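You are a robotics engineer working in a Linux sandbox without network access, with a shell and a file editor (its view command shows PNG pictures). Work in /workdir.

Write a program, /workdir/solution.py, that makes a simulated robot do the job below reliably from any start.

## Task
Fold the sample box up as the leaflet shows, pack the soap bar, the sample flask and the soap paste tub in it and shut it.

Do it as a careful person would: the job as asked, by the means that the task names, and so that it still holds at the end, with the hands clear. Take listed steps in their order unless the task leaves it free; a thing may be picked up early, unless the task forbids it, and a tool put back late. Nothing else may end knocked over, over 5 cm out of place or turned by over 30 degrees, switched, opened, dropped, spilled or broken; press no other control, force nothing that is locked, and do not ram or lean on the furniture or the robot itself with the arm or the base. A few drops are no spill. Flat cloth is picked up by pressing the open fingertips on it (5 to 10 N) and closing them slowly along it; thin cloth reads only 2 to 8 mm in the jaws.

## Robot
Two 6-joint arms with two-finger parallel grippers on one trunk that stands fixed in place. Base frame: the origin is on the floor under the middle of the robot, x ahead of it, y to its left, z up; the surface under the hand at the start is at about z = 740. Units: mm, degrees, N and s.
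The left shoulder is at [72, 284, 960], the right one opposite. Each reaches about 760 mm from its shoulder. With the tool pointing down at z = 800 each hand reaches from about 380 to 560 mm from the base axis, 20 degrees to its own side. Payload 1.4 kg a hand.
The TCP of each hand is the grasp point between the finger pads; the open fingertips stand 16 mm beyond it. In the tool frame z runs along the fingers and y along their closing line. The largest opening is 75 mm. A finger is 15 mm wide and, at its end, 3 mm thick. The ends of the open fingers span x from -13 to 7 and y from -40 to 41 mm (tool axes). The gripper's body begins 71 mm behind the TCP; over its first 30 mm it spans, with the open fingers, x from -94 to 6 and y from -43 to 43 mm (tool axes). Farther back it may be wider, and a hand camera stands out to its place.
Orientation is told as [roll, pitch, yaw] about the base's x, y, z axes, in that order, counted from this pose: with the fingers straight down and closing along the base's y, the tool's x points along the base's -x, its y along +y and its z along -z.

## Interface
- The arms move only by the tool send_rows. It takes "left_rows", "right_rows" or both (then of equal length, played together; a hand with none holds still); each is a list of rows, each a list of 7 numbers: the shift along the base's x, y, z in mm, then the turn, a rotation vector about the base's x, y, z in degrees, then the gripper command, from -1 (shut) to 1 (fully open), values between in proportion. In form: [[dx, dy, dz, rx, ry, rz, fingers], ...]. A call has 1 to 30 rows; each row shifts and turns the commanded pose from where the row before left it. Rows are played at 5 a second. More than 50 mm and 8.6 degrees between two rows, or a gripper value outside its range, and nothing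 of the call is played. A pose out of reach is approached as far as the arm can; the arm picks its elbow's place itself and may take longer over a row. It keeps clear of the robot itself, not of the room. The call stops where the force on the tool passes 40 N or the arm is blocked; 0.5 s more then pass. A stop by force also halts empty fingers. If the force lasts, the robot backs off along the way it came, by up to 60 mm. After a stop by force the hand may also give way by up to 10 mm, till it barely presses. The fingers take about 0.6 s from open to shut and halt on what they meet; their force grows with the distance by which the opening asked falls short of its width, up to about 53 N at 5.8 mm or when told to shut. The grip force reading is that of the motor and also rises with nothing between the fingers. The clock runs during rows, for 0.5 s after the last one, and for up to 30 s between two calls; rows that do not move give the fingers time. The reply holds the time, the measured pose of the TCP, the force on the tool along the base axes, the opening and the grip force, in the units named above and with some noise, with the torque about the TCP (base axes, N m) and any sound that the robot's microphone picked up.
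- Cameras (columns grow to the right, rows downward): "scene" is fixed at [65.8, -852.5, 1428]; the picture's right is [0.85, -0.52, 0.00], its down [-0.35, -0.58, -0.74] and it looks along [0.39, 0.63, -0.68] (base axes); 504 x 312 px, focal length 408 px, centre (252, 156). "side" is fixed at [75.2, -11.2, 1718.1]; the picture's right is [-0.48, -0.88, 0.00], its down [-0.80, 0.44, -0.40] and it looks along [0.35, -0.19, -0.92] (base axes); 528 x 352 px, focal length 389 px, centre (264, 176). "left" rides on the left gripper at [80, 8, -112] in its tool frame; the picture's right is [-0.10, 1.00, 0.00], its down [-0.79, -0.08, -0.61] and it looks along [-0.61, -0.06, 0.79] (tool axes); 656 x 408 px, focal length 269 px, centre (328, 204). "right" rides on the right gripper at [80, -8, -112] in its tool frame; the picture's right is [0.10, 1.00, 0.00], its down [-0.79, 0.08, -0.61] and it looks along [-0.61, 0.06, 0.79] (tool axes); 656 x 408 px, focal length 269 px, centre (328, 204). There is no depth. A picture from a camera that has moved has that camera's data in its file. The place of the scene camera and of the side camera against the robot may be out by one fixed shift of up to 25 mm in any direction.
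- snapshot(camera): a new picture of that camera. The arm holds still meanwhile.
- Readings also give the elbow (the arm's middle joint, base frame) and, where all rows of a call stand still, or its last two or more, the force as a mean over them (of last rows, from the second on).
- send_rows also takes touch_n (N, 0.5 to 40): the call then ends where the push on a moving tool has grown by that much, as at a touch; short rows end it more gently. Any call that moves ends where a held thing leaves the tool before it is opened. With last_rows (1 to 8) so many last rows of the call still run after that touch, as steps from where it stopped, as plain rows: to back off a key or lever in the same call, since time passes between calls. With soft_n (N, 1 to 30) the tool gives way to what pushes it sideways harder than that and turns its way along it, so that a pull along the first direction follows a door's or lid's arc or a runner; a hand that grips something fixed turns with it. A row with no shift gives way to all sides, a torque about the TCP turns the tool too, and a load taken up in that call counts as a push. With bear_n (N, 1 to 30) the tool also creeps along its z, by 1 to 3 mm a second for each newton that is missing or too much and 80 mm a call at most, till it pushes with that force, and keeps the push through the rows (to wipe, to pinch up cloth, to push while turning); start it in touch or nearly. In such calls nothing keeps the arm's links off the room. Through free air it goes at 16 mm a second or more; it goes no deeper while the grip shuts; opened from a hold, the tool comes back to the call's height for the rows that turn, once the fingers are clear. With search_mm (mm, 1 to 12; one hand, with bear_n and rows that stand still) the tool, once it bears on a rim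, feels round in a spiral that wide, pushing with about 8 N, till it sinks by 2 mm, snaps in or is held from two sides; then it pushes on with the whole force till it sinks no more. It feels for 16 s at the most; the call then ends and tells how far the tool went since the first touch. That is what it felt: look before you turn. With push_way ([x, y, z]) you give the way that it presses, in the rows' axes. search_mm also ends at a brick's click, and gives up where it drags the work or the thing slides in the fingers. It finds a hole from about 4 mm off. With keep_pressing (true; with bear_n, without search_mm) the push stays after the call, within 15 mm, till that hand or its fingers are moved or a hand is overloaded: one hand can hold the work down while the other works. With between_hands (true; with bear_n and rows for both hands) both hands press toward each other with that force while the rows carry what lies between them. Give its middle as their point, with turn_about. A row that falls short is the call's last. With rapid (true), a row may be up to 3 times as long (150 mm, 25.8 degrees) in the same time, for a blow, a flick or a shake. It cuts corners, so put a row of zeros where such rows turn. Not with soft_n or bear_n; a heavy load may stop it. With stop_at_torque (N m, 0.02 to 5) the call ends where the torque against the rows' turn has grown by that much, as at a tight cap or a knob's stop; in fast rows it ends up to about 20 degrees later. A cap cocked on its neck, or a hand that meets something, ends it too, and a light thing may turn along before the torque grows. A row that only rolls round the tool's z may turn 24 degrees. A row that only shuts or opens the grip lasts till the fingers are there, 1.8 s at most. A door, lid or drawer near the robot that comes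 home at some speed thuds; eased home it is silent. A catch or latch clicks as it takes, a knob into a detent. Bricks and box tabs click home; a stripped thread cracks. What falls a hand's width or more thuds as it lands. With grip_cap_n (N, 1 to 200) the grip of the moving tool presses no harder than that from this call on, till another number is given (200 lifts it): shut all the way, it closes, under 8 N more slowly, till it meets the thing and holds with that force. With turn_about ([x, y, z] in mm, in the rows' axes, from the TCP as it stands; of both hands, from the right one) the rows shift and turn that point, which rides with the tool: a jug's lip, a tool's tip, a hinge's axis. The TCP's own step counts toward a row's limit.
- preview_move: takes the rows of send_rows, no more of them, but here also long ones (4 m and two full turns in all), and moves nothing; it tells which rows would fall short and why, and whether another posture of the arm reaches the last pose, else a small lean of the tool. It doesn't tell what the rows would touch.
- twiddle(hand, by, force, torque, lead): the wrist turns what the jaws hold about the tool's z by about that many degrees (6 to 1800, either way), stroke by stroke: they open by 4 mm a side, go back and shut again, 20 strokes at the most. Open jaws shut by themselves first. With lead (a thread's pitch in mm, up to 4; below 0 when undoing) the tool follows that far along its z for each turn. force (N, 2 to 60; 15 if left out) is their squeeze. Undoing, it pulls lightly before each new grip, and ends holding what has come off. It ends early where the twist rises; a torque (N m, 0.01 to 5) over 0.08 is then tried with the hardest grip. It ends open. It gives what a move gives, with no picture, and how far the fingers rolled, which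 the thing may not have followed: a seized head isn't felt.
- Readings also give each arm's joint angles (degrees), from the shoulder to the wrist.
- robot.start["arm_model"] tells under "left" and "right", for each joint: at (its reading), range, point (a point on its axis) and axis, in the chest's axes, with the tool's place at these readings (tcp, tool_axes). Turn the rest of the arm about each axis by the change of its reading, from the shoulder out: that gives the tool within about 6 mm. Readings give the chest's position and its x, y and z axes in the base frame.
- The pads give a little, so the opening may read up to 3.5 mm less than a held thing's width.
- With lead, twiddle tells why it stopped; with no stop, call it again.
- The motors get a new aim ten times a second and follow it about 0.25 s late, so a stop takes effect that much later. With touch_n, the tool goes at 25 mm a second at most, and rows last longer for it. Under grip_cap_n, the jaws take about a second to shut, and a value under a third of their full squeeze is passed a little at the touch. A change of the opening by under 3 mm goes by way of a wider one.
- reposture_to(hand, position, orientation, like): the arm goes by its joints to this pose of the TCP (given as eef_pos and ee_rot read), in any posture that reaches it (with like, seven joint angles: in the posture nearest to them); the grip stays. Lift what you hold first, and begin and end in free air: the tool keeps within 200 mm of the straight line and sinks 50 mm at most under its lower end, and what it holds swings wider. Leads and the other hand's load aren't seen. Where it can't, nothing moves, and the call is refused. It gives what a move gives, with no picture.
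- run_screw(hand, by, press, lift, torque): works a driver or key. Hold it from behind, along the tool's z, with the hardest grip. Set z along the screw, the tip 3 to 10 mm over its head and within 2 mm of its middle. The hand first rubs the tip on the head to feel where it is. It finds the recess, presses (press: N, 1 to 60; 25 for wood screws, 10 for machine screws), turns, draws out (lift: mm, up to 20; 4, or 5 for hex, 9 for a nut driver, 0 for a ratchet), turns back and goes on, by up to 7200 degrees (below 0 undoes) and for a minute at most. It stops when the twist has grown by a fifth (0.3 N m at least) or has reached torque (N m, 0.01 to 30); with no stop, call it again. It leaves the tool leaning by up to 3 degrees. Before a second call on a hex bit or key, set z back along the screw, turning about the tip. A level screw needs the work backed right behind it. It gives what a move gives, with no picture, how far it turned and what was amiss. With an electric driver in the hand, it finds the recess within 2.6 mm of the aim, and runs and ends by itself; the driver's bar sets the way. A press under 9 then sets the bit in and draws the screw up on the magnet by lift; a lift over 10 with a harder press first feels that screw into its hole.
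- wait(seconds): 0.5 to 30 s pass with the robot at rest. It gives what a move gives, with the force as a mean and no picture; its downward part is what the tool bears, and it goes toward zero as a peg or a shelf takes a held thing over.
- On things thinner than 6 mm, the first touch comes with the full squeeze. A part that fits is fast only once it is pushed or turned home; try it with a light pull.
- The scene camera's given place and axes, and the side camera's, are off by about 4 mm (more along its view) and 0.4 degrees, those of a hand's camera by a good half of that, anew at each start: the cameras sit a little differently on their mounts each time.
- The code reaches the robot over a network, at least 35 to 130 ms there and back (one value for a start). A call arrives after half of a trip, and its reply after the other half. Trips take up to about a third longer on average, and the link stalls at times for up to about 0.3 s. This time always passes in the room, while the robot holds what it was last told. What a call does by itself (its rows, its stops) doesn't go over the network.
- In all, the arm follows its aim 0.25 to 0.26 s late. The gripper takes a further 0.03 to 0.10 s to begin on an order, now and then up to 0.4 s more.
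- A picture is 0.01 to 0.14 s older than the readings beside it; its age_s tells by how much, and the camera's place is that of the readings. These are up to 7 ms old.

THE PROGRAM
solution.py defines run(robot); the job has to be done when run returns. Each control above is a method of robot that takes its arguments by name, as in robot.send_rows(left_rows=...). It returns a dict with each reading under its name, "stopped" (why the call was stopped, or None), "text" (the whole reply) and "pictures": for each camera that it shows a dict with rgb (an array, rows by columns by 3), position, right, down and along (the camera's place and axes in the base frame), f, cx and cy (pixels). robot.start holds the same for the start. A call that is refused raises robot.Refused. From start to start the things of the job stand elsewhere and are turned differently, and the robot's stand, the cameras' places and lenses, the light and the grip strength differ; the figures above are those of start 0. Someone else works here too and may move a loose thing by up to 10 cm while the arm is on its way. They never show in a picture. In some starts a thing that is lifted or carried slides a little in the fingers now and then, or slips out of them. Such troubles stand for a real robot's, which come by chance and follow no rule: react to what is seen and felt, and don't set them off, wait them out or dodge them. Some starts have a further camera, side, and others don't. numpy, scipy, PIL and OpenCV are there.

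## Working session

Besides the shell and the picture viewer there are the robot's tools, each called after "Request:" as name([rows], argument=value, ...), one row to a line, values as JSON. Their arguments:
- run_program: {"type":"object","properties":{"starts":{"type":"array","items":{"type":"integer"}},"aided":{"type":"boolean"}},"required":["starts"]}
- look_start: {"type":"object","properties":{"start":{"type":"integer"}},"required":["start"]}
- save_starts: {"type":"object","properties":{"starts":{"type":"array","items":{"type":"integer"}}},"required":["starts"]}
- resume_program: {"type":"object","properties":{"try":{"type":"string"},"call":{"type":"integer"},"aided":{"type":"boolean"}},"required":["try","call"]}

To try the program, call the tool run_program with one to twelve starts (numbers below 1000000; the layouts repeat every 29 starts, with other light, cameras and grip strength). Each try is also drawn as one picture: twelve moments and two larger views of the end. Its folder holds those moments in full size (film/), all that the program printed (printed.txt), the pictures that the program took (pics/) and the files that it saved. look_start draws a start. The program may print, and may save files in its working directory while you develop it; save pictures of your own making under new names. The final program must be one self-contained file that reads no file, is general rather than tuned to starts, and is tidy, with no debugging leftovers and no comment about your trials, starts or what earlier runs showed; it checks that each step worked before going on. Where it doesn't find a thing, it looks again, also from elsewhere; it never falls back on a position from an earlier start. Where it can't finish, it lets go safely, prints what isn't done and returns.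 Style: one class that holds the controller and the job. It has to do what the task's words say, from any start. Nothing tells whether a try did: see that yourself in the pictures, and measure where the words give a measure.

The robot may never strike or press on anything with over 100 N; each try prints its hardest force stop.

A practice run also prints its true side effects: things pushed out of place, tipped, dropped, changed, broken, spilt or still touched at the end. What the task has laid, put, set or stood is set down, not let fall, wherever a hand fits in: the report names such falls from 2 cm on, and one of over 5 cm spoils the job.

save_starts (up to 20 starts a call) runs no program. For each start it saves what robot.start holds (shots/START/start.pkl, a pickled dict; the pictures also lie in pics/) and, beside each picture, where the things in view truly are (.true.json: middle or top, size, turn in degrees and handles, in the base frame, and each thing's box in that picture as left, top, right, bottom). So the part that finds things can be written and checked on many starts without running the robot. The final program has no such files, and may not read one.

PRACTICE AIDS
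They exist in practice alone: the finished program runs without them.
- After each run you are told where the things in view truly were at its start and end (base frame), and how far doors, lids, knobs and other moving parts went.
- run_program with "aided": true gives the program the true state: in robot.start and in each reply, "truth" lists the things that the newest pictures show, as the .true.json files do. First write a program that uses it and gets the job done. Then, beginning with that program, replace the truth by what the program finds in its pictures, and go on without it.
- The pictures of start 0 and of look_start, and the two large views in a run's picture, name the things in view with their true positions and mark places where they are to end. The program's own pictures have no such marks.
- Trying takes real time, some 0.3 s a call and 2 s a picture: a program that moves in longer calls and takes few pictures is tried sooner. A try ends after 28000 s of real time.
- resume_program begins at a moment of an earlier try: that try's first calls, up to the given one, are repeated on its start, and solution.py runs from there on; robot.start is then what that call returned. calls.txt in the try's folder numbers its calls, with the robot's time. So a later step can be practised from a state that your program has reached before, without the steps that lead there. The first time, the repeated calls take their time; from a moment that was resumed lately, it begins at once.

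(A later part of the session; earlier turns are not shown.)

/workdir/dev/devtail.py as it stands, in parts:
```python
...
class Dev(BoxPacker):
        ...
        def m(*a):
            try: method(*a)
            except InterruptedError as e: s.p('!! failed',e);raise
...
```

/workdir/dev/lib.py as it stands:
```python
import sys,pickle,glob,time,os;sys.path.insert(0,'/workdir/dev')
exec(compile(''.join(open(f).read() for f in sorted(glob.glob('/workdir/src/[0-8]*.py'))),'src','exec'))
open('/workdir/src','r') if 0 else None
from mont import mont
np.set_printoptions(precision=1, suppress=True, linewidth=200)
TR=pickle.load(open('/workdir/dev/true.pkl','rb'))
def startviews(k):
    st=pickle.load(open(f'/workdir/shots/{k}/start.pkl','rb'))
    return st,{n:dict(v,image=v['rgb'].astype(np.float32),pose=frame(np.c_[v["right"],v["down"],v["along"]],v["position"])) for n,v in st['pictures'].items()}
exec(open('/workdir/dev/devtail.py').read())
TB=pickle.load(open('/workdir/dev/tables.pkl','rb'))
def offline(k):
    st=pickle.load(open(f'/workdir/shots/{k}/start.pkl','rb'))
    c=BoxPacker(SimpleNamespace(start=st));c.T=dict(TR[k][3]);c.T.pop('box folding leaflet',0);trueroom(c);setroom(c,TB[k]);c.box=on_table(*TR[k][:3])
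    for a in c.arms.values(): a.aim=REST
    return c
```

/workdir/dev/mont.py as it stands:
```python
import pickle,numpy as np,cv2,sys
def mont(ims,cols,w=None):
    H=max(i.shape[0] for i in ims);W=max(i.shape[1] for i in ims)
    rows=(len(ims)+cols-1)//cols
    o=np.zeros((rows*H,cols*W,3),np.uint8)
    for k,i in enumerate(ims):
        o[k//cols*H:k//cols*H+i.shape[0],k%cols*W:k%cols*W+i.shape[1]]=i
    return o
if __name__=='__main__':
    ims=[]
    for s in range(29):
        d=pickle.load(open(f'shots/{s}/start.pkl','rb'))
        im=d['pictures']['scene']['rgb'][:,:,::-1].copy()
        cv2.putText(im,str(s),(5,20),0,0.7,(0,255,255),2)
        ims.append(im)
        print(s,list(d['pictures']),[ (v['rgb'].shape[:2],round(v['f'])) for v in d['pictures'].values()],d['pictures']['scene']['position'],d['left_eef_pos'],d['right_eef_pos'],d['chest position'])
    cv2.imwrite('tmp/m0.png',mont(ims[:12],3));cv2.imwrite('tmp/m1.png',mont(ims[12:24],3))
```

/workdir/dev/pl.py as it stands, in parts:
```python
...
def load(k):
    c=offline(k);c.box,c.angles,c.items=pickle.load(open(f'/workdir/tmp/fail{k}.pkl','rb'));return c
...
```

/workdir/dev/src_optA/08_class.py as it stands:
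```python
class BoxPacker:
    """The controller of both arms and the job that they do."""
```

View /workdir/tmp/m.png

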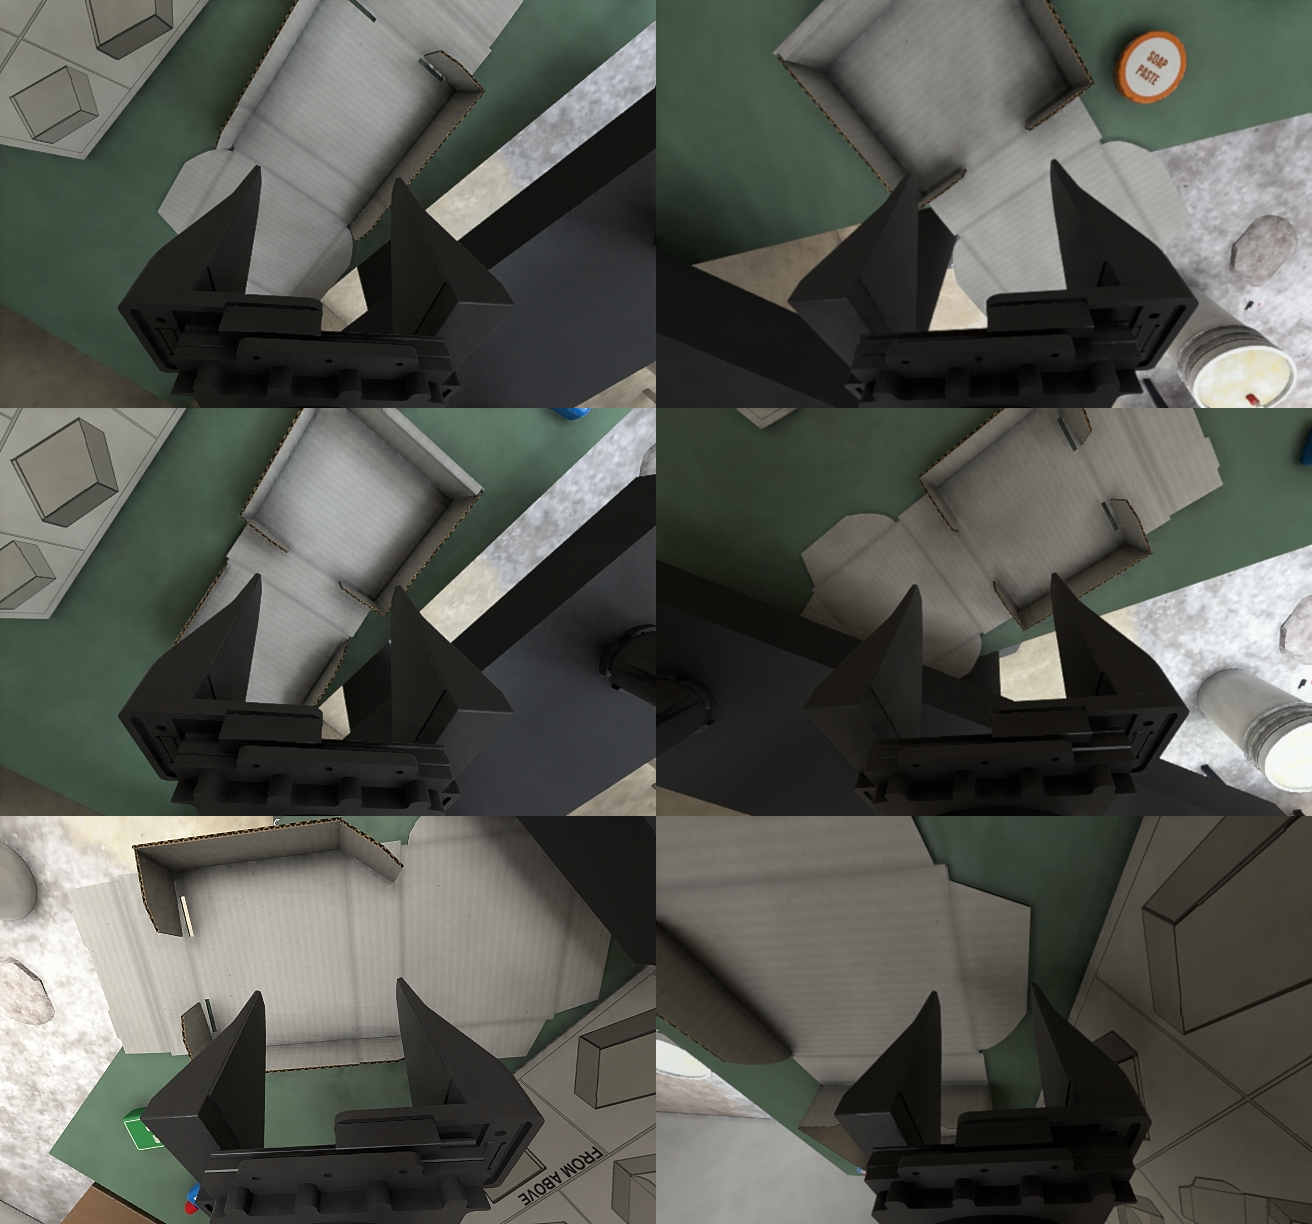

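```bash
cd /workdir; cat >> dev/lib.py <<'E'
def loadstate(d,m):
    c=BoxPacker.__new__(BoxPacker);c.__dict__.update(pickle.load(open(f'/workdir/runs/{d}/state_{m}.pkl','rb')));return c
_W={}
def loadview(f):
    d=os.path.dirname(f)
    if d not in _W: _W[d]=pickle.load(open(max(glob.glob(d+'/state_*.pkl'),key=os.path.getmtime),'rb'))
    v=pickle.load(open(f,'rb'));cam=f[:-4].split('_')[-1];v['cam']=cam;v['state']=_W[d]
    v['image']=v['rgb'].astype(np.float32)*(170/np.maximum(_W[d]['whites'].get(cam,np.array([170,170,170],np.float32)),60));return v
E
python3 - <<'E'
exec(open('dev/lib.py').read())
import re
def top(d,step,c='left|right'):
    t=open(f'/workdir/runs/{d}/log.txt').read().split(f'MARK {step} ')[0];n,c=re.findall(r'(\d+) look (%s)'%c,t)[-1];return f'{d}/v{int(n):03d}_{c}'
fs=[top('084_start11',12),top('084_start13',10),top('084_start23',8),'084_start13/v406_left','084_start2/v195_left',top('084_start0',16,'scene')]
im=[]
for f in fs:
    v=loadview(f'/workdir/runs/{f}.pkl');I=cv2.GaussianBlur(v['image'],(0,0),0.8);m=(I[...,1]-I[...,0]);print(v['state']['whites'][v['cam']])
    im.append(cv2.resize(np.clip(128+m*3.5,0,255).astype(np.uint8),(656,408)))
cv2.imwrite('/workdir/tmp/m.png',np.vstack([np.hstack(im[k:k+2]) for k in(0,2,4)]))
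E
```

```text
[167.  165.9 162. ]
[143.8 141.4 133.6]
[169.4 165.7 157.3]
[143.8 141.4 133.6]
[185.1 191.7 190.8]
[182.1 182.8 178.1]
```

View /workdir/tmp/m.png

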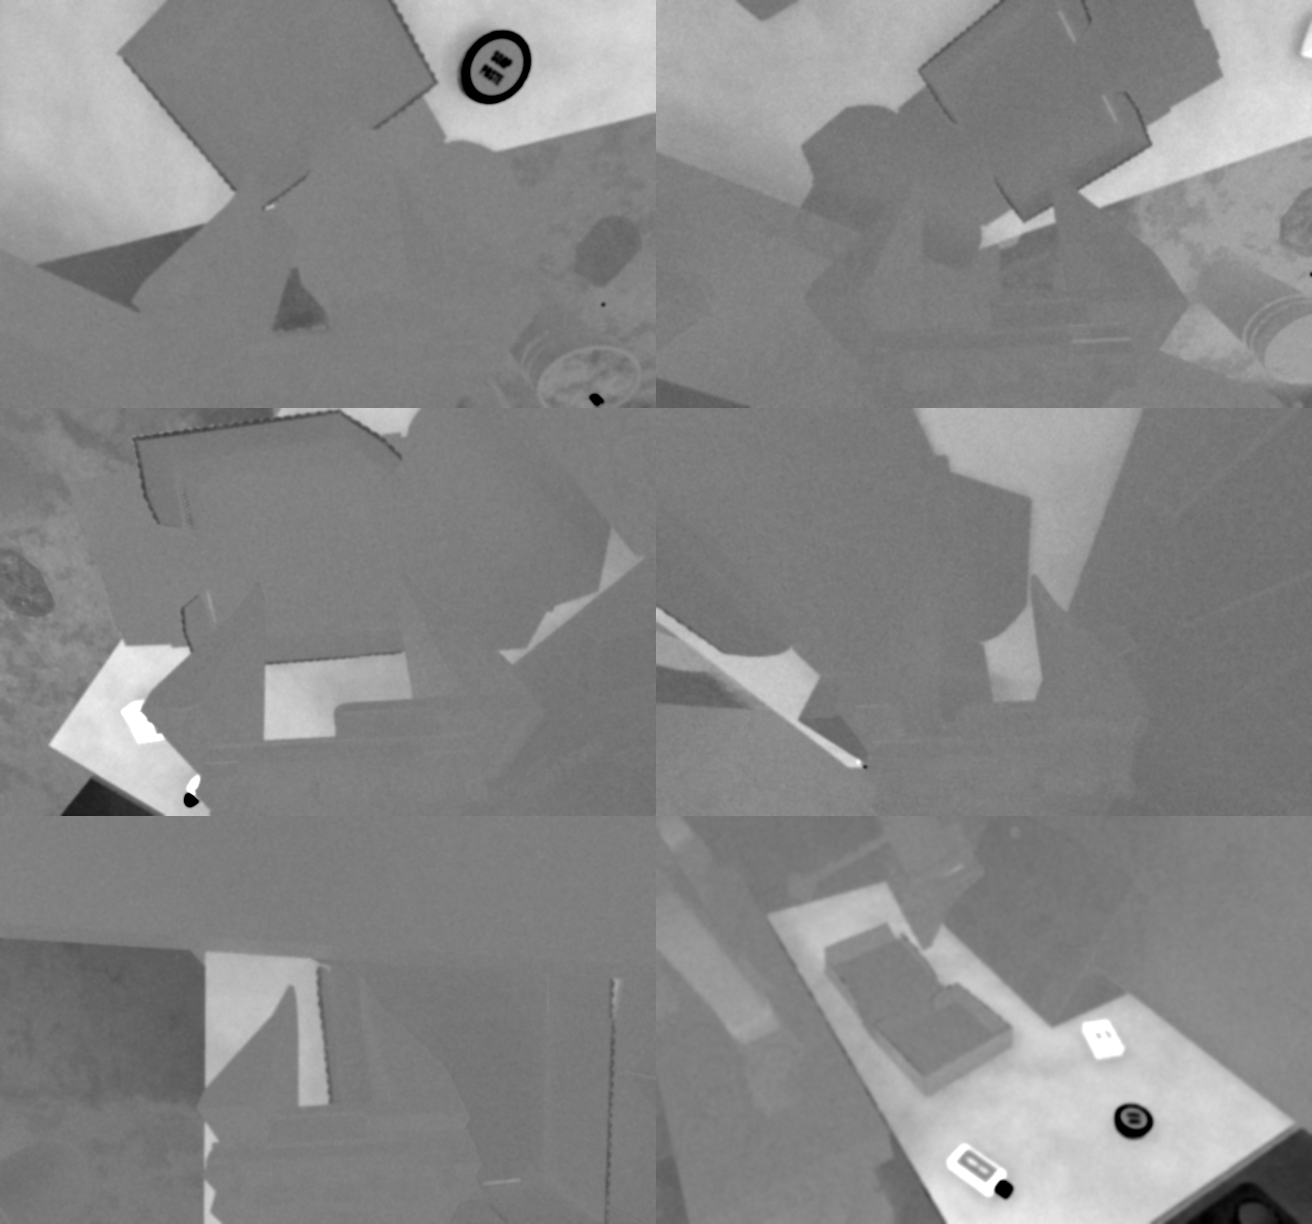

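```bash
cd /workdir; ls; ls src dev; wc -l src/*.py dev/*.py; df -h . | tail -1
```

```text
dev
pics
runs
shots
solution.py
src
start0
tmp
dev:
a1.py
a2.py
a3.py
a4.py
a5.py
a6.py
a7.py
a8.py
a9.py
all.py
blk.py
build.py
devtail.py
dry.py
e1.py
e10.py
e11.py
e2.py
e3.py
e4.py
e5.py
e6.py
e7.py
e8.py
e9.py
ears.py
f0.py
f1.py
f2.py
f3.py
f4.py
f5.py
f6.py
f7.py
fing.py
fing2.py
fit0.py
flow.py
fr.py
front_across.txt
front_face.txt
front_tilt.txt
fs
g1.py
g2.py
g3.py
geo0.py
h1.py
h2.py
h3.py
h4.py
h5.py
h6.py
h7.py
h8.py
k
kin.py
kin0.py
l
lay.py
lib.py
lib0.py
lifts.py
mont.py
mv.py
old_stick.txt
pl.py
s1.py
s2.py
s3.py
s4.py
s5.py
s6.py
src_ctx3
src_ctx5
src_optA
st
sub.py
sum.py
tables.pkl
true.pkl
v.py
z.py

src:
00_head.py
03_vision.py
05_strokes.py
08_class.py
10_motion.py
20_calib.py
25_track.py
30_plan.py
40_fold.py
45_front.py
47_pack.py
48_lid.py
60_job.py
90_run.py
   300 src/00_head.py
    68 src/03_vision.py
    84 src/05_strokes.py
     3 src/08_class.py
   156 src/10_motion.py
   187 src/20_calib.py
    25 src/25_track.py
   125 src/30_plan.py
   208 src/40_fold.py
    74 src/45_front.py
    93 src/47_pack.py
    98 src/48_lid.py
   149 src/60_job.py
     4 src/90_run.py
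     9 dev/a1.py
    33 dev/a2.py
    25 dev/a3.py
    36 dev/a4.py
    23 dev/a5.py
    16 dev/a6.py
    23 dev/a7.py
    13 dev/a8.py
    21 dev/a9.py
     8 dev/all.py
    19 dev/blk.py
    13 dev/build.py
   104 dev/devtail.py
    25 dev/dry.py
    14 dev/e1.py
    27 dev/e10.py
    13 dev/e11.py
    24 dev/e2.py
    19 dev/e3.py
    20 dev/e4.py
    17 dev/e5.py
    24 dev/e6.py
    42 dev/e7.py
    32 dev/e8.py
    29 dev/e9.py
    14 dev/ears.py
    12 dev/f0.py
     8 dev/f1.py
    29 dev/f2.py
    16 dev/f3.py
    14 dev/f4.py
    22 dev/f5.py
    15 dev/f6.py
     8 dev/f7.py
    20 dev/fing.py
    38 dev/fing2.py
    70 dev/fit0.py
    38 dev/flow.py
    18 dev/fr.py
    21 dev/g1.py
    13 dev/g2.py
    12 dev/g3.py
    27 dev/geo0.py
     5 dev/h1.py
    16 dev/h2.py
     6 dev/h3.py
     8 dev/h4.py
     5 dev/h5.py
    14 dev/h6.py
     9 dev/h7.py
     5 dev/h8.py
    40 dev/kin.py
    19 dev/kin0.py
    20 dev/lay.py
    24 dev/lib.py
    62 dev/lib0.py
    16 dev/lifts.py
    17 dev/mont.py
     6 dev/mv.py
    24 dev/pl.py
    15 dev/s1.py
    21 dev/s2.py
    12 dev/s3.py
     7 dev/s4.py
    12 dev/s5.py
    17 dev/s6.py
     5 dev/sub.py
    11 dev/sum.py
    12 dev/v.py
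    13 dev/z.py
  3019 total
/dev/vda        252G  3.6G   78G   5% /
```

```bash
cd /workdir; cat src/00_head.py src/03_vision.py
```

```text
"""Folds the sample box, packs the three soap samples in it and shuts it."""
from types import SimpleNamespace

import cv2
import numpy as np
from scipy.optimize import least_squares
from scipy.sparse.csgraph import dijkstra
from scipy.spatial import cKDTree
from scipy.spatial.transform import Rotation

HANDS = ("left", "right")
SIGN = {"left": 1, "right": -1}
OTHER = {"left": "right", "right": "left"}
EX, EY, EZ = np.eye(3)
DOWN = np.diag([-1.0, 1.0, -1.0, 1.0])
TABLE = 740.0
CARD = 2.8
TIP = 16.0
HOLD = 20.0
PRESS = 23.0
BITE = 14.0
FORK = 46.0
LONGEST_LEAD = 116.0
FREE = np.zeros(3)
RAIL = np.array([-94.0, 0, -82])
STIFFNESS = np.array([80.0, 80, 80, 10, 10, 10])
FRICTION = np.array([0.43, 0.66, 0.88, 0.97, 0.78, 0.75])
LOAD_FRICTION = np.array([0, 0.073, 0, 0, 0, 0])
SAG = np.array([0, 0.025, 0.02, 0, 1.1, 0])
JOINT_RANGE = np.array([[-148, 173], [-88, 118], [2, 175], [-88, 88], [2, 178], [-118, 118]], float)
LINKS = ((20, 0, 0), (0, 0, 264), (245, 0, 60), (74, 0, 0), (0, 0, 0), (166.3 + TIP, 0, -44))
BODY = [(np.eye(4), (-50, -450, 790), (182, 450, 875)), (np.eye(4), (0, -45, 0), (105, 45, 1800)),
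        (np.eye(4), (0, 240, 860), (120, 360, 1010)), (np.eye(4), (0, -360, 860), (120, -240, 1010))]
REST = np.array([-10.0, -12, 95, 80, 90, 0])
FINGER_BALLS = np.array([(-6, 12, -66, 13), (-45, 12, -68, 12), (-84, 12, -78, 12), (-2, 6, -38, 8), (-17, 5, -36, 7),
                         (-33, 5, -45, 7), (-22, 2, -26, 4), (-62, 8, -70, 10)], float)
HAND_BALLS = np.array([(x, y, -89, 14) for x in (-11, -47, -83) for y in (-32, 0, 32)]
                      + [(-44, 0, z, 30) for z in (-120, -150, -182)] + [(30, 0, -137, 12), (84, 0, -134, 22)], float)
ARM_BALLS = {1: np.array([(0, 0, z, 42) for z in (140, 200, 264)], float),
             2: np.array([(x, 0, 60, 36) for x in (60, 110, 155, 200, 245)], float),
             3: np.array([(74, 0, 72, 40), (35, 0, 25, 32)], float)}

CELL, MAP = 7, 170
# The free part of the mat, from the middle of the leaflet; x points to the wall behind it.
MAT = np.array([(100, -545), (100, -210), (-96, -210), (-96, 210), (100, 210), (100, 535), (-450, 535), (-450, -545)], float)
# Each panel: its parent, the middle of its crease, the way it lies from there, its half length and its width.
PANELS = {
    "left side": ("floor", (-91.5, 0), 180, 78.2, 49), "right side": ("floor", (91.5, 0), 0, 78.2, 49),
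    "left front ear": ("left side", (-115.8, -78.2), -90, 22.7, 58.8),
    "right front ear": ("right side", (115.8, -78.2), -90, 22.7, 58.8),
    "left back ear": ("left side", (-115.8, 78.2), 90, 22.7, 55.3),
    "right back ear": ("right side", (115.8, 78.2), 90, 22.7, 55.3),
    "front wall": ("floor", (0, -81.5), -90, 90.5, 49.1), "wall top": ("front wall", (0, -130.6), -90, 87, 6.8),
    "inner wall": ("wall top", (0, -137.4), -90, 87, 45.8), "back wall": ("floor", (0, 81.5), 90, 90.5, 49),
    "lid": ("back wall", (0, 130.5), 90, 87, 152.9), "lid flap": ("lid", (0, 283.4), 90, 80, 40.1),
    "left lid wing": ("lid", (-87, 207), 180, 69, 39), "right lid wing": ("lid", (87, 207), 0, 69, 39)}
SIDES, EARS, WINGS = (tuple(name for name in PANELS if kind in name) for kind in ("side", "ear", "wing"))
FRONT = ("front wall", "wall top", "inner wall", "left front ear", "right front ear")
LID = ("back wall", "lid", "lid flap", "left lid wing", "right lid wing")
# Each sample: its size, the places across the box that it may take, and its place along the box.
SAMPLES = {"sample flask": ((100, 42, 21), (-18, 0, 18), 44), "soap bar": ((78, 50, 22), (-30, 30), -18),
           "soap paste tub": ((55, 55, 21), (-44, 44), -20)}
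# Half of the flat blank's outline, from the middle of its floor; the lid lies toward +y.
OUTLINE = np.array([
    (0, -183.2), (32.5, -183.2), (34.5, -186.2), (66.5, -186.2), (68.5, -183.2), (87, -183.2), (87, -138),
    (np.nan, np.nan), (93, -137), (129, -137), (138.5, -115), (138.5, -78.2), (140.5, -78.2), (140.5, 78.2),
    (138.5, 78.2), (138.5, 109), (128.7, 133.5), (93, 133.5), (np.nan, np.nan), (93.9, 137.9), (101.5, 142.7),
    (109, 150.7), (115, 159.3), (120.5, 169.5), (126, 183), (126, 261.4), (87, 276), (np.nan, np.nan),
    (80.4, 283.4), (71, 323.5), (0, 323.5)])
# Silhouette of one open finger as its hand's camera sees it, from the TCP in tool axes.
FINGER = np.array([
    (6, 61.4, -59.2), (6, 61.5, -51.7), (6, 52.1, -28.9), (6, 44.7, -11.2), (6, 40.1, 15), (6, 37.5, 15.6),
    (-5.2, 37.5, 16), (-19.1, 37.5, 0.2), (-35.7, 37.5, -25.2)])


def unit(v):
    v = np.asarray(v, float)
    return v / np.maximum(np.linalg.norm(v, axis=-1, keepdims=True), 1e-9)


def turn(axis, degrees):
    """Pose, or poses, turned about a unit axis through the origin."""
    x, y, z = axis
    cross = np.array([[0, -z, y, 0], [z, 0, -x, 0], [-y, x, 0, 0], [0, 0, 0, 0]])
    angle = np.radians(np.asarray(degrees, float))[..., None, None]
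    return np.eye(4) + np.sin(angle) * cross + (1 - np.cos(angle)) * (cross @ cross)


def frame(rotation=np.eye(3), origin=(0, 0, 0)):
    pose = np.eye(4)
    pose[:3, :3], pose[:3, 3] = rotation[:3, :3], origin
    return pose


def shift(x, y, z):
    pose = np.tile(np.eye(4), np.broadcast(x, y, z).shape + (1, 1))
    pose[..., 0, 3], pose[..., 1, 3], pose[..., 2, 3] = x, y, z
    return pose


def grid(*ranges):
    """All combinations of the ranges' values, as one flat array for each range."""
    return [part.ravel().astype(float) for part in np.meshgrid(*ranges, indexing="ij")]


ON_SOAP = shift(-22, -106, 23.5) @ turn(EX, 33)


def inverse(pose):
    return np.linalg.inv(pose)


def carry(pose, points):
    """A point or a row of points, taken along by a pose or by each of many poses."""
    points = np.asarray(points, float)
    origin = pose[..., :3, 3] if points.ndim == 1 else pose[..., None, :3, 3]
    return points @ np.swapaxes(pose[..., :3, :3], -1, -2) + origin


def gap(start, end):
    """Shift and rotation vector (degrees) that lead from one pose to another."""
    spin = Rotation.from_matrix(end[:3, :3] @ start[:3, :3].T).as_rotvec(degrees=True)
    return np.r_[end[:3, 3] - start[:3, 3], spin]


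def nudge(pose, step):
    """The pose after a shift and a turn about its own origin."""
    angle = np.linalg.norm(step[3:])
    return frame(turn(unit(step[3:]), angle) @ pose, pose[:3, 3] + step[:3])


def on_table(x, y, yaw):
    return shift(x, y, TABLE) @ turn(EZ, yaw)


def joint_axes(hand):
    return -SIGN[hand] * EZ, EY, EY, EY, SIGN[hand] * EZ, -SIGN[hand] * EX


def links(hand, q):
    """Poses of an arm's six links, each from its joint, and last that of the fingertips."""
    pose, poses = shift(60, 300 * SIGN[hand], 960), []
    for axis, angle, link in zip(joint_axes(hand), np.moveaxis(q - (0, 0, 90, 0, 90, 0), -1, 0), LINKS):
        poses.append(pose @ turn(axis, angle))
        pose = poses[-1] @ shift(*link)
    return poses + [pose @ turn(EY, 90)]


def forward(hand, q):
    return links(hand, q)[-1]


def joints_for(hand, pose):
    """Joint angles for fingertip poses; out of reach, the elbow comes out under its range."""
    side = SIGN[hand]
    x, y, z = np.moveaxis(carry(pose, (-44, 0, -166.3 - TIP)) - (60, 300 * side, 960), -1, 0)
    yaw = np.arctan2(y, x)
    local = turn(EZ, -np.degrees(yaw)) @ pose
    pitch = (np.arctan2(-local[..., 2, 2], local[..., 0, 2]) + np.pi / 2) % (2 * np.pi) - np.pi / 2
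    swing = np.arcsin(np.clip(local[..., 1, 2], -1, 1))
    out, up = np.hypot(x, y) - 20 - 74 * np.cos(pitch), z + 74 * np.sin(pitch)
    upper, fore = 264.0, np.hypot(245, 60)
    cosine = (out ** 2 + up ** 2 - upper ** 2 - fore ** 2) / (2 * upper * fore)
    bend = np.arccos(np.clip(cosine, -1, 1)) - np.arccosh(np.maximum(cosine, 1))
    shoulder = np.arctan2(out, up) - np.arctan2(fore * np.sin(bend), upper + fore * np.cos(bend))
    elbow = bend + np.arctan2(60, 245)
    rest = turn(EZ, -np.degrees(swing)) @ turn(EY, -np.degrees(pitch)) @ local
    return np.degrees(np.stack([-side * yaw, shoulder, elbow, pitch - shoulder - elbow + np.pi / 2,
                                np.pi / 2 + side * swing, -side * np.arctan2(rest[..., 2, 1], rest[..., 1, 1])], -1))


def leeway(q):
    """Degrees left to the nearest joint limit or to the stretched elbow."""
    return np.minimum(np.minimum(q - JOINT_RANGE[:, 0], JOINT_RANGE[:, 1] - q).min(-1), (q[..., 2] - 24) / 2)


def joint_torque(hand, poses, point, force):
    """Torque in N m on each joint from a force at a point."""
    return np.stack([(np.cross(pose[..., :3, :3] @ axis, point - pose[..., :3, 3]) * force).sum(-1)
                     for pose, axis in zip(poses, joint_axes(hand))], -1) / 1000


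def lead_for(hand, q, force, at=FREE):
    """How far the command has to lead the joints to push with a force, and the share of it that they are given."""
    poses = links(hand, q)
    lead = np.degrees(joint_torque(hand, poses, carry(poses[6], at), force) / STIFFNESS)
    share = LONGEST_LEAD / np.maximum(np.linalg.norm(carry(forward(hand, q + lead) - poses[6], -TIP * EZ), axis=-1), LONGEST_LEAD)
    return lead * share[..., None], share


def weight_torque(hand, q):
    """Rough torque of the arm's own weight on each joint."""
    poses = links(hand, q)
    points = np.array(poses)[:, :3, 3]
    centres = (points[1] + points[2]) / 2, (points[2] + points[3]) / 2, points[4], points[4] + 70 * poses[6][:3, 2]
    return sum(joint_torque(hand, poses, centre, -weight * EZ) * (np.arange(6) <= link)
               for link, centre, weight in zip((1, 2, 3, 4), centres, (13.7, 9.8, 7.8, 6.9)))


def hand_balls(tip, width):
    """Balls (centre, radius) that cover a gripper and its camera, but for the ends of the fingers."""
    fingers = [carry(tip @ shift(0, side * width / 2, 0), FINGER_BALLS[:, :3] * (1, side, 1)) for side in (1, -1)]
    return (np.concatenate(fingers + [carry(tip, HAND_BALLS[:, :3])], -2),
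            np.r_[FINGER_BALLS[:, 3], FINGER_BALLS[:, 3], HAND_BALLS[:, 3]])


def tip_balls(tip, width):
    """Balls that cover the ends of the fingers."""
    ends = [carry(tip @ shift(0, side * (width / 2 + 1), 0), [(2, 0, -4), (-5, 0, -6), (2, 0, -16), (-14, 0, -16)]) for side in (1, -1)]
    return np.concatenate(ends, -2), np.full(8, 4)


def arm_balls(hand, q, width):
    poses = links(hand, q)
    parts = [hand_balls(poses[6], width)] + [(carry(poses[link], balls[:, :3]), balls[:, 3]) for link, balls in ARM_BALLS.items()]
    return np.concatenate([centres for centres, _ in parts], -2), np.concatenate([radii for _, radii in parts])


def block_distance(points, block):
    """Distance of points from a block, given as its pose with its lowest and highest corner."""
    pose, low, high = block
    local = (points - pose[:3, 3]) @ pose[:3, :3]
    beyond = np.maximum(low - local, local - high)
    return np.linalg.norm(np.maximum(beyond, 0), axis=-1) + np.minimum(beyond.max(-1), 0)


def sample_block(name, pose):
    return pose, *np.outer((-0.5, 0.5), SAMPLES[name][0])


def clearance(balls, blocks):
    """Least distance between a set of balls, or each of many sets, and some blocks."""
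    centres, radii = balls
    return np.min([(block_distance(centres, block) - radii).min(-1) for block in blocks], 0, initial=999)


def ball_distance(balls, others):
    """Least distance between each set of balls and one other set."""
    (centres, radii), (points, sizes) = balls, others
    squares = (centres ** 2).sum(-1)[..., None] - 2 * centres @ points.T + (points ** 2).sum(-1)
    return (np.sqrt(np.abs(squares)) - radii[:, None] - sizes).min((-1, -2))


def tightness(spare, ample):
    """What it costs to have less room to spare than is ample."""
    return 4 * np.clip(1 - spare / ample, 0, 1) ** 3 + 99 * (spare < 0)


def flat_crease(name):
    """A crease's frame on the flat blank: x along it, y toward its panel, z up."""
    _, middle, way, _, _ = PANELS[name]
    return shift(*middle, CARD / 2) @ turn(EZ, way - 90)


def rest_angle(bend):
    """The angle to which a crease springs back after it was bent so far."""
    return 0.6 * bend - 1


def folded(angles):
    """For each panel, the pose that takes it from the flat blank to where the folds put it."""
    poses = {"floor": np.eye(4)}
    for name, (parent, *_) in PANELS.items():
        poses[name] = poses[parent] @ flat_crease(name) @ turn(EX, angles[name]) @ inverse(flat_crease(name))
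    return poses


def project(view, camera, points):
    """Pixels of points as a camera at the given pose sees them."""
    local = (points - camera[:3, 3]) @ camera[:3, :3]
    return local[..., :2] / np.maximum(local[..., 2:], 1) * view["f"] + (view["cx"] - 0.5, view["cy"] - 0.5)


def unproject(view, camera, pixels, height):
    """Points at a height that the pixels show."""
    flat = (np.asarray(pixels, float) - (view["cx"] - 0.5, view["cy"] - 0.5)) / view["f"]
    rays = flat @ camera[:3, :2].T + camera[:3, 2]
    return camera[:3, 3] + rays * (height - camera[2, 3]) / np.minimum(rays[..., 2:], -1e-3)


def sample(image, pixels, outside=np.nan):
    grid = np.asarray(pixels, np.float32).reshape(-1, pixels.shape[-2], 2)
    values = cv2.remap(image, grid, None, cv2.INTER_LINEAR, borderValue=(outside,) * 3)
    return values.reshape(pixels.shape[:-1] + image.shape[2:])


def outline_points(spacing):
    """Points along the flat blank's upper edge, with their outward normals."""
    points, normals = [], []
    for a, b in zip(OUTLINE, OUTLINE[1:]):
        length = np.linalg.norm(b - a)
        if length > 6:
            way, count = (b - a) / length, max(1, int(length / spacing))
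            for along in (np.arange(count) + 0.5) / count * (length - 2) + 1:
                points.append((*(a + along * way), CARD))
                normals.append((way[1], -way[0], 0))
    mirror = np.array([-1, 1, 1])
    return np.r_[points, points * mirror], np.r_[normals, normals * mirror]


def greenness(image):
    shade = np.log(image + 4)
    return shade[..., 1] - (shade[..., 0] + shade[..., 2]) / 2


def is_mat(image):
    red, green, blue = np.moveaxis(image, -1, 0)
    return (greenness(image) > 0.115) & (green > 1.04 * red) & (green > blue) & (green > 35)


def is_card(image):
    return (np.abs(greenness(image)) < 0.08) & (image.min(-1) > 95) & (image.max(-1) < 1.5 * image.min(-1))


def plan_view(views, test):
    """Map of the table's plane, in cells round the robot, of how often the views pass a colour test there."""
    cells = np.moveaxis(np.mgrid[-MAP:MAP + 1, -MAP:MAP + 1], 0, -1) * CELL
    points = np.dstack([cells, np.full(cells.shape[:2], TABLE)])
    return np.sum([sample(test(cv2.GaussianBlur(view["image"], (0, 0), 1)).astype(np.float32),
                          project(view, view["pose"], points), 0) for view in views], 0)


def stencil(corners, yaw):
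    """Signed distance (mm, above zero inside) from a turned polygon, in the cells of a plan view."""
    reach = int(np.linalg.norm(corners, axis=1).max() / CELL) + 8
    mask = np.zeros((2 * reach + 1,) * 2, np.uint8)
    spots = (corners @ turn(EZ, yaw)[:2, :2].T / CELL + reach)[:, ::-1]
    cv2.fillPoly(mask, [np.int32(spots * 16)], 1, shift=4)
    return (cv2.distanceTransform(mask, cv2.DIST_L2, 3) - cv2.distanceTransform(1 - mask, cv2.DIST_L2, 3)) * CELL


def best_place(score, yaws):
    """The place (x, y, yaw) where a score map, made for each yaw, is highest."""
    peaks = [(cv2.minMaxLoc(score(yaw)), yaw) for yaw in yaws]
    (_, _, _, (column, line)), yaw = max(peaks, key=lambda peak: peak[0][1])
    return np.array([(line - MAP) * CELL, (column - MAP) * CELL, yaw], float)


def correlate(plan, kernel):
    return cv2.filter2D(plan.astype(np.float32), -1, kernel.astype(np.float32), borderType=cv2.BORDER_CONSTANT)


def find_table(views):
    """Place of the mat, given as that of the leaflet which stands on it."""
    mat = np.minimum(plan_view(views, is_mat), 1)

    def score(yaw):
        depth = stencil(MAT, yaw)
        return correlate(mat, (depth > 0) * (1 + np.clip(1.2 - depth / 30, 0, 1)))

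    return best_place(score, best_place(score, range(-120, 121, 4))[2] + np.arange(-3, 3.1))


def find_blank(views, table):
    """Rough place of the flat blank."""
    mat, card = plan_view(views, is_mat), plan_view(views, is_card)
    half = OUTLINE[~np.isnan(OUTLINE[:, 0])]
    x, y = grid(*[np.arange(-MAP, MAP + 1) * CELL] * 2)
    free = block_distance(np.c_[x, y, x * 0 + TABLE], (table, (-460, -400, -1), (-180, 400, 1))).reshape(mat.shape) < 0

    def score(yaw):
        depth = stencil(np.r_[half, half[::-1] * (-1, 1)], yaw)
        rim = np.clip(1.2 - np.abs(depth) / 30, 0, 1)
        return free * (correlate(mat, np.where(depth > 0, -1, rim)) + correlate(card, np.where(depth > 0, 0.1 + rim, -rim) / 2))

    return best_place(score, best_place(score, range(-180, 180, 6))[2] + np.arange(-4, 4.1))
```

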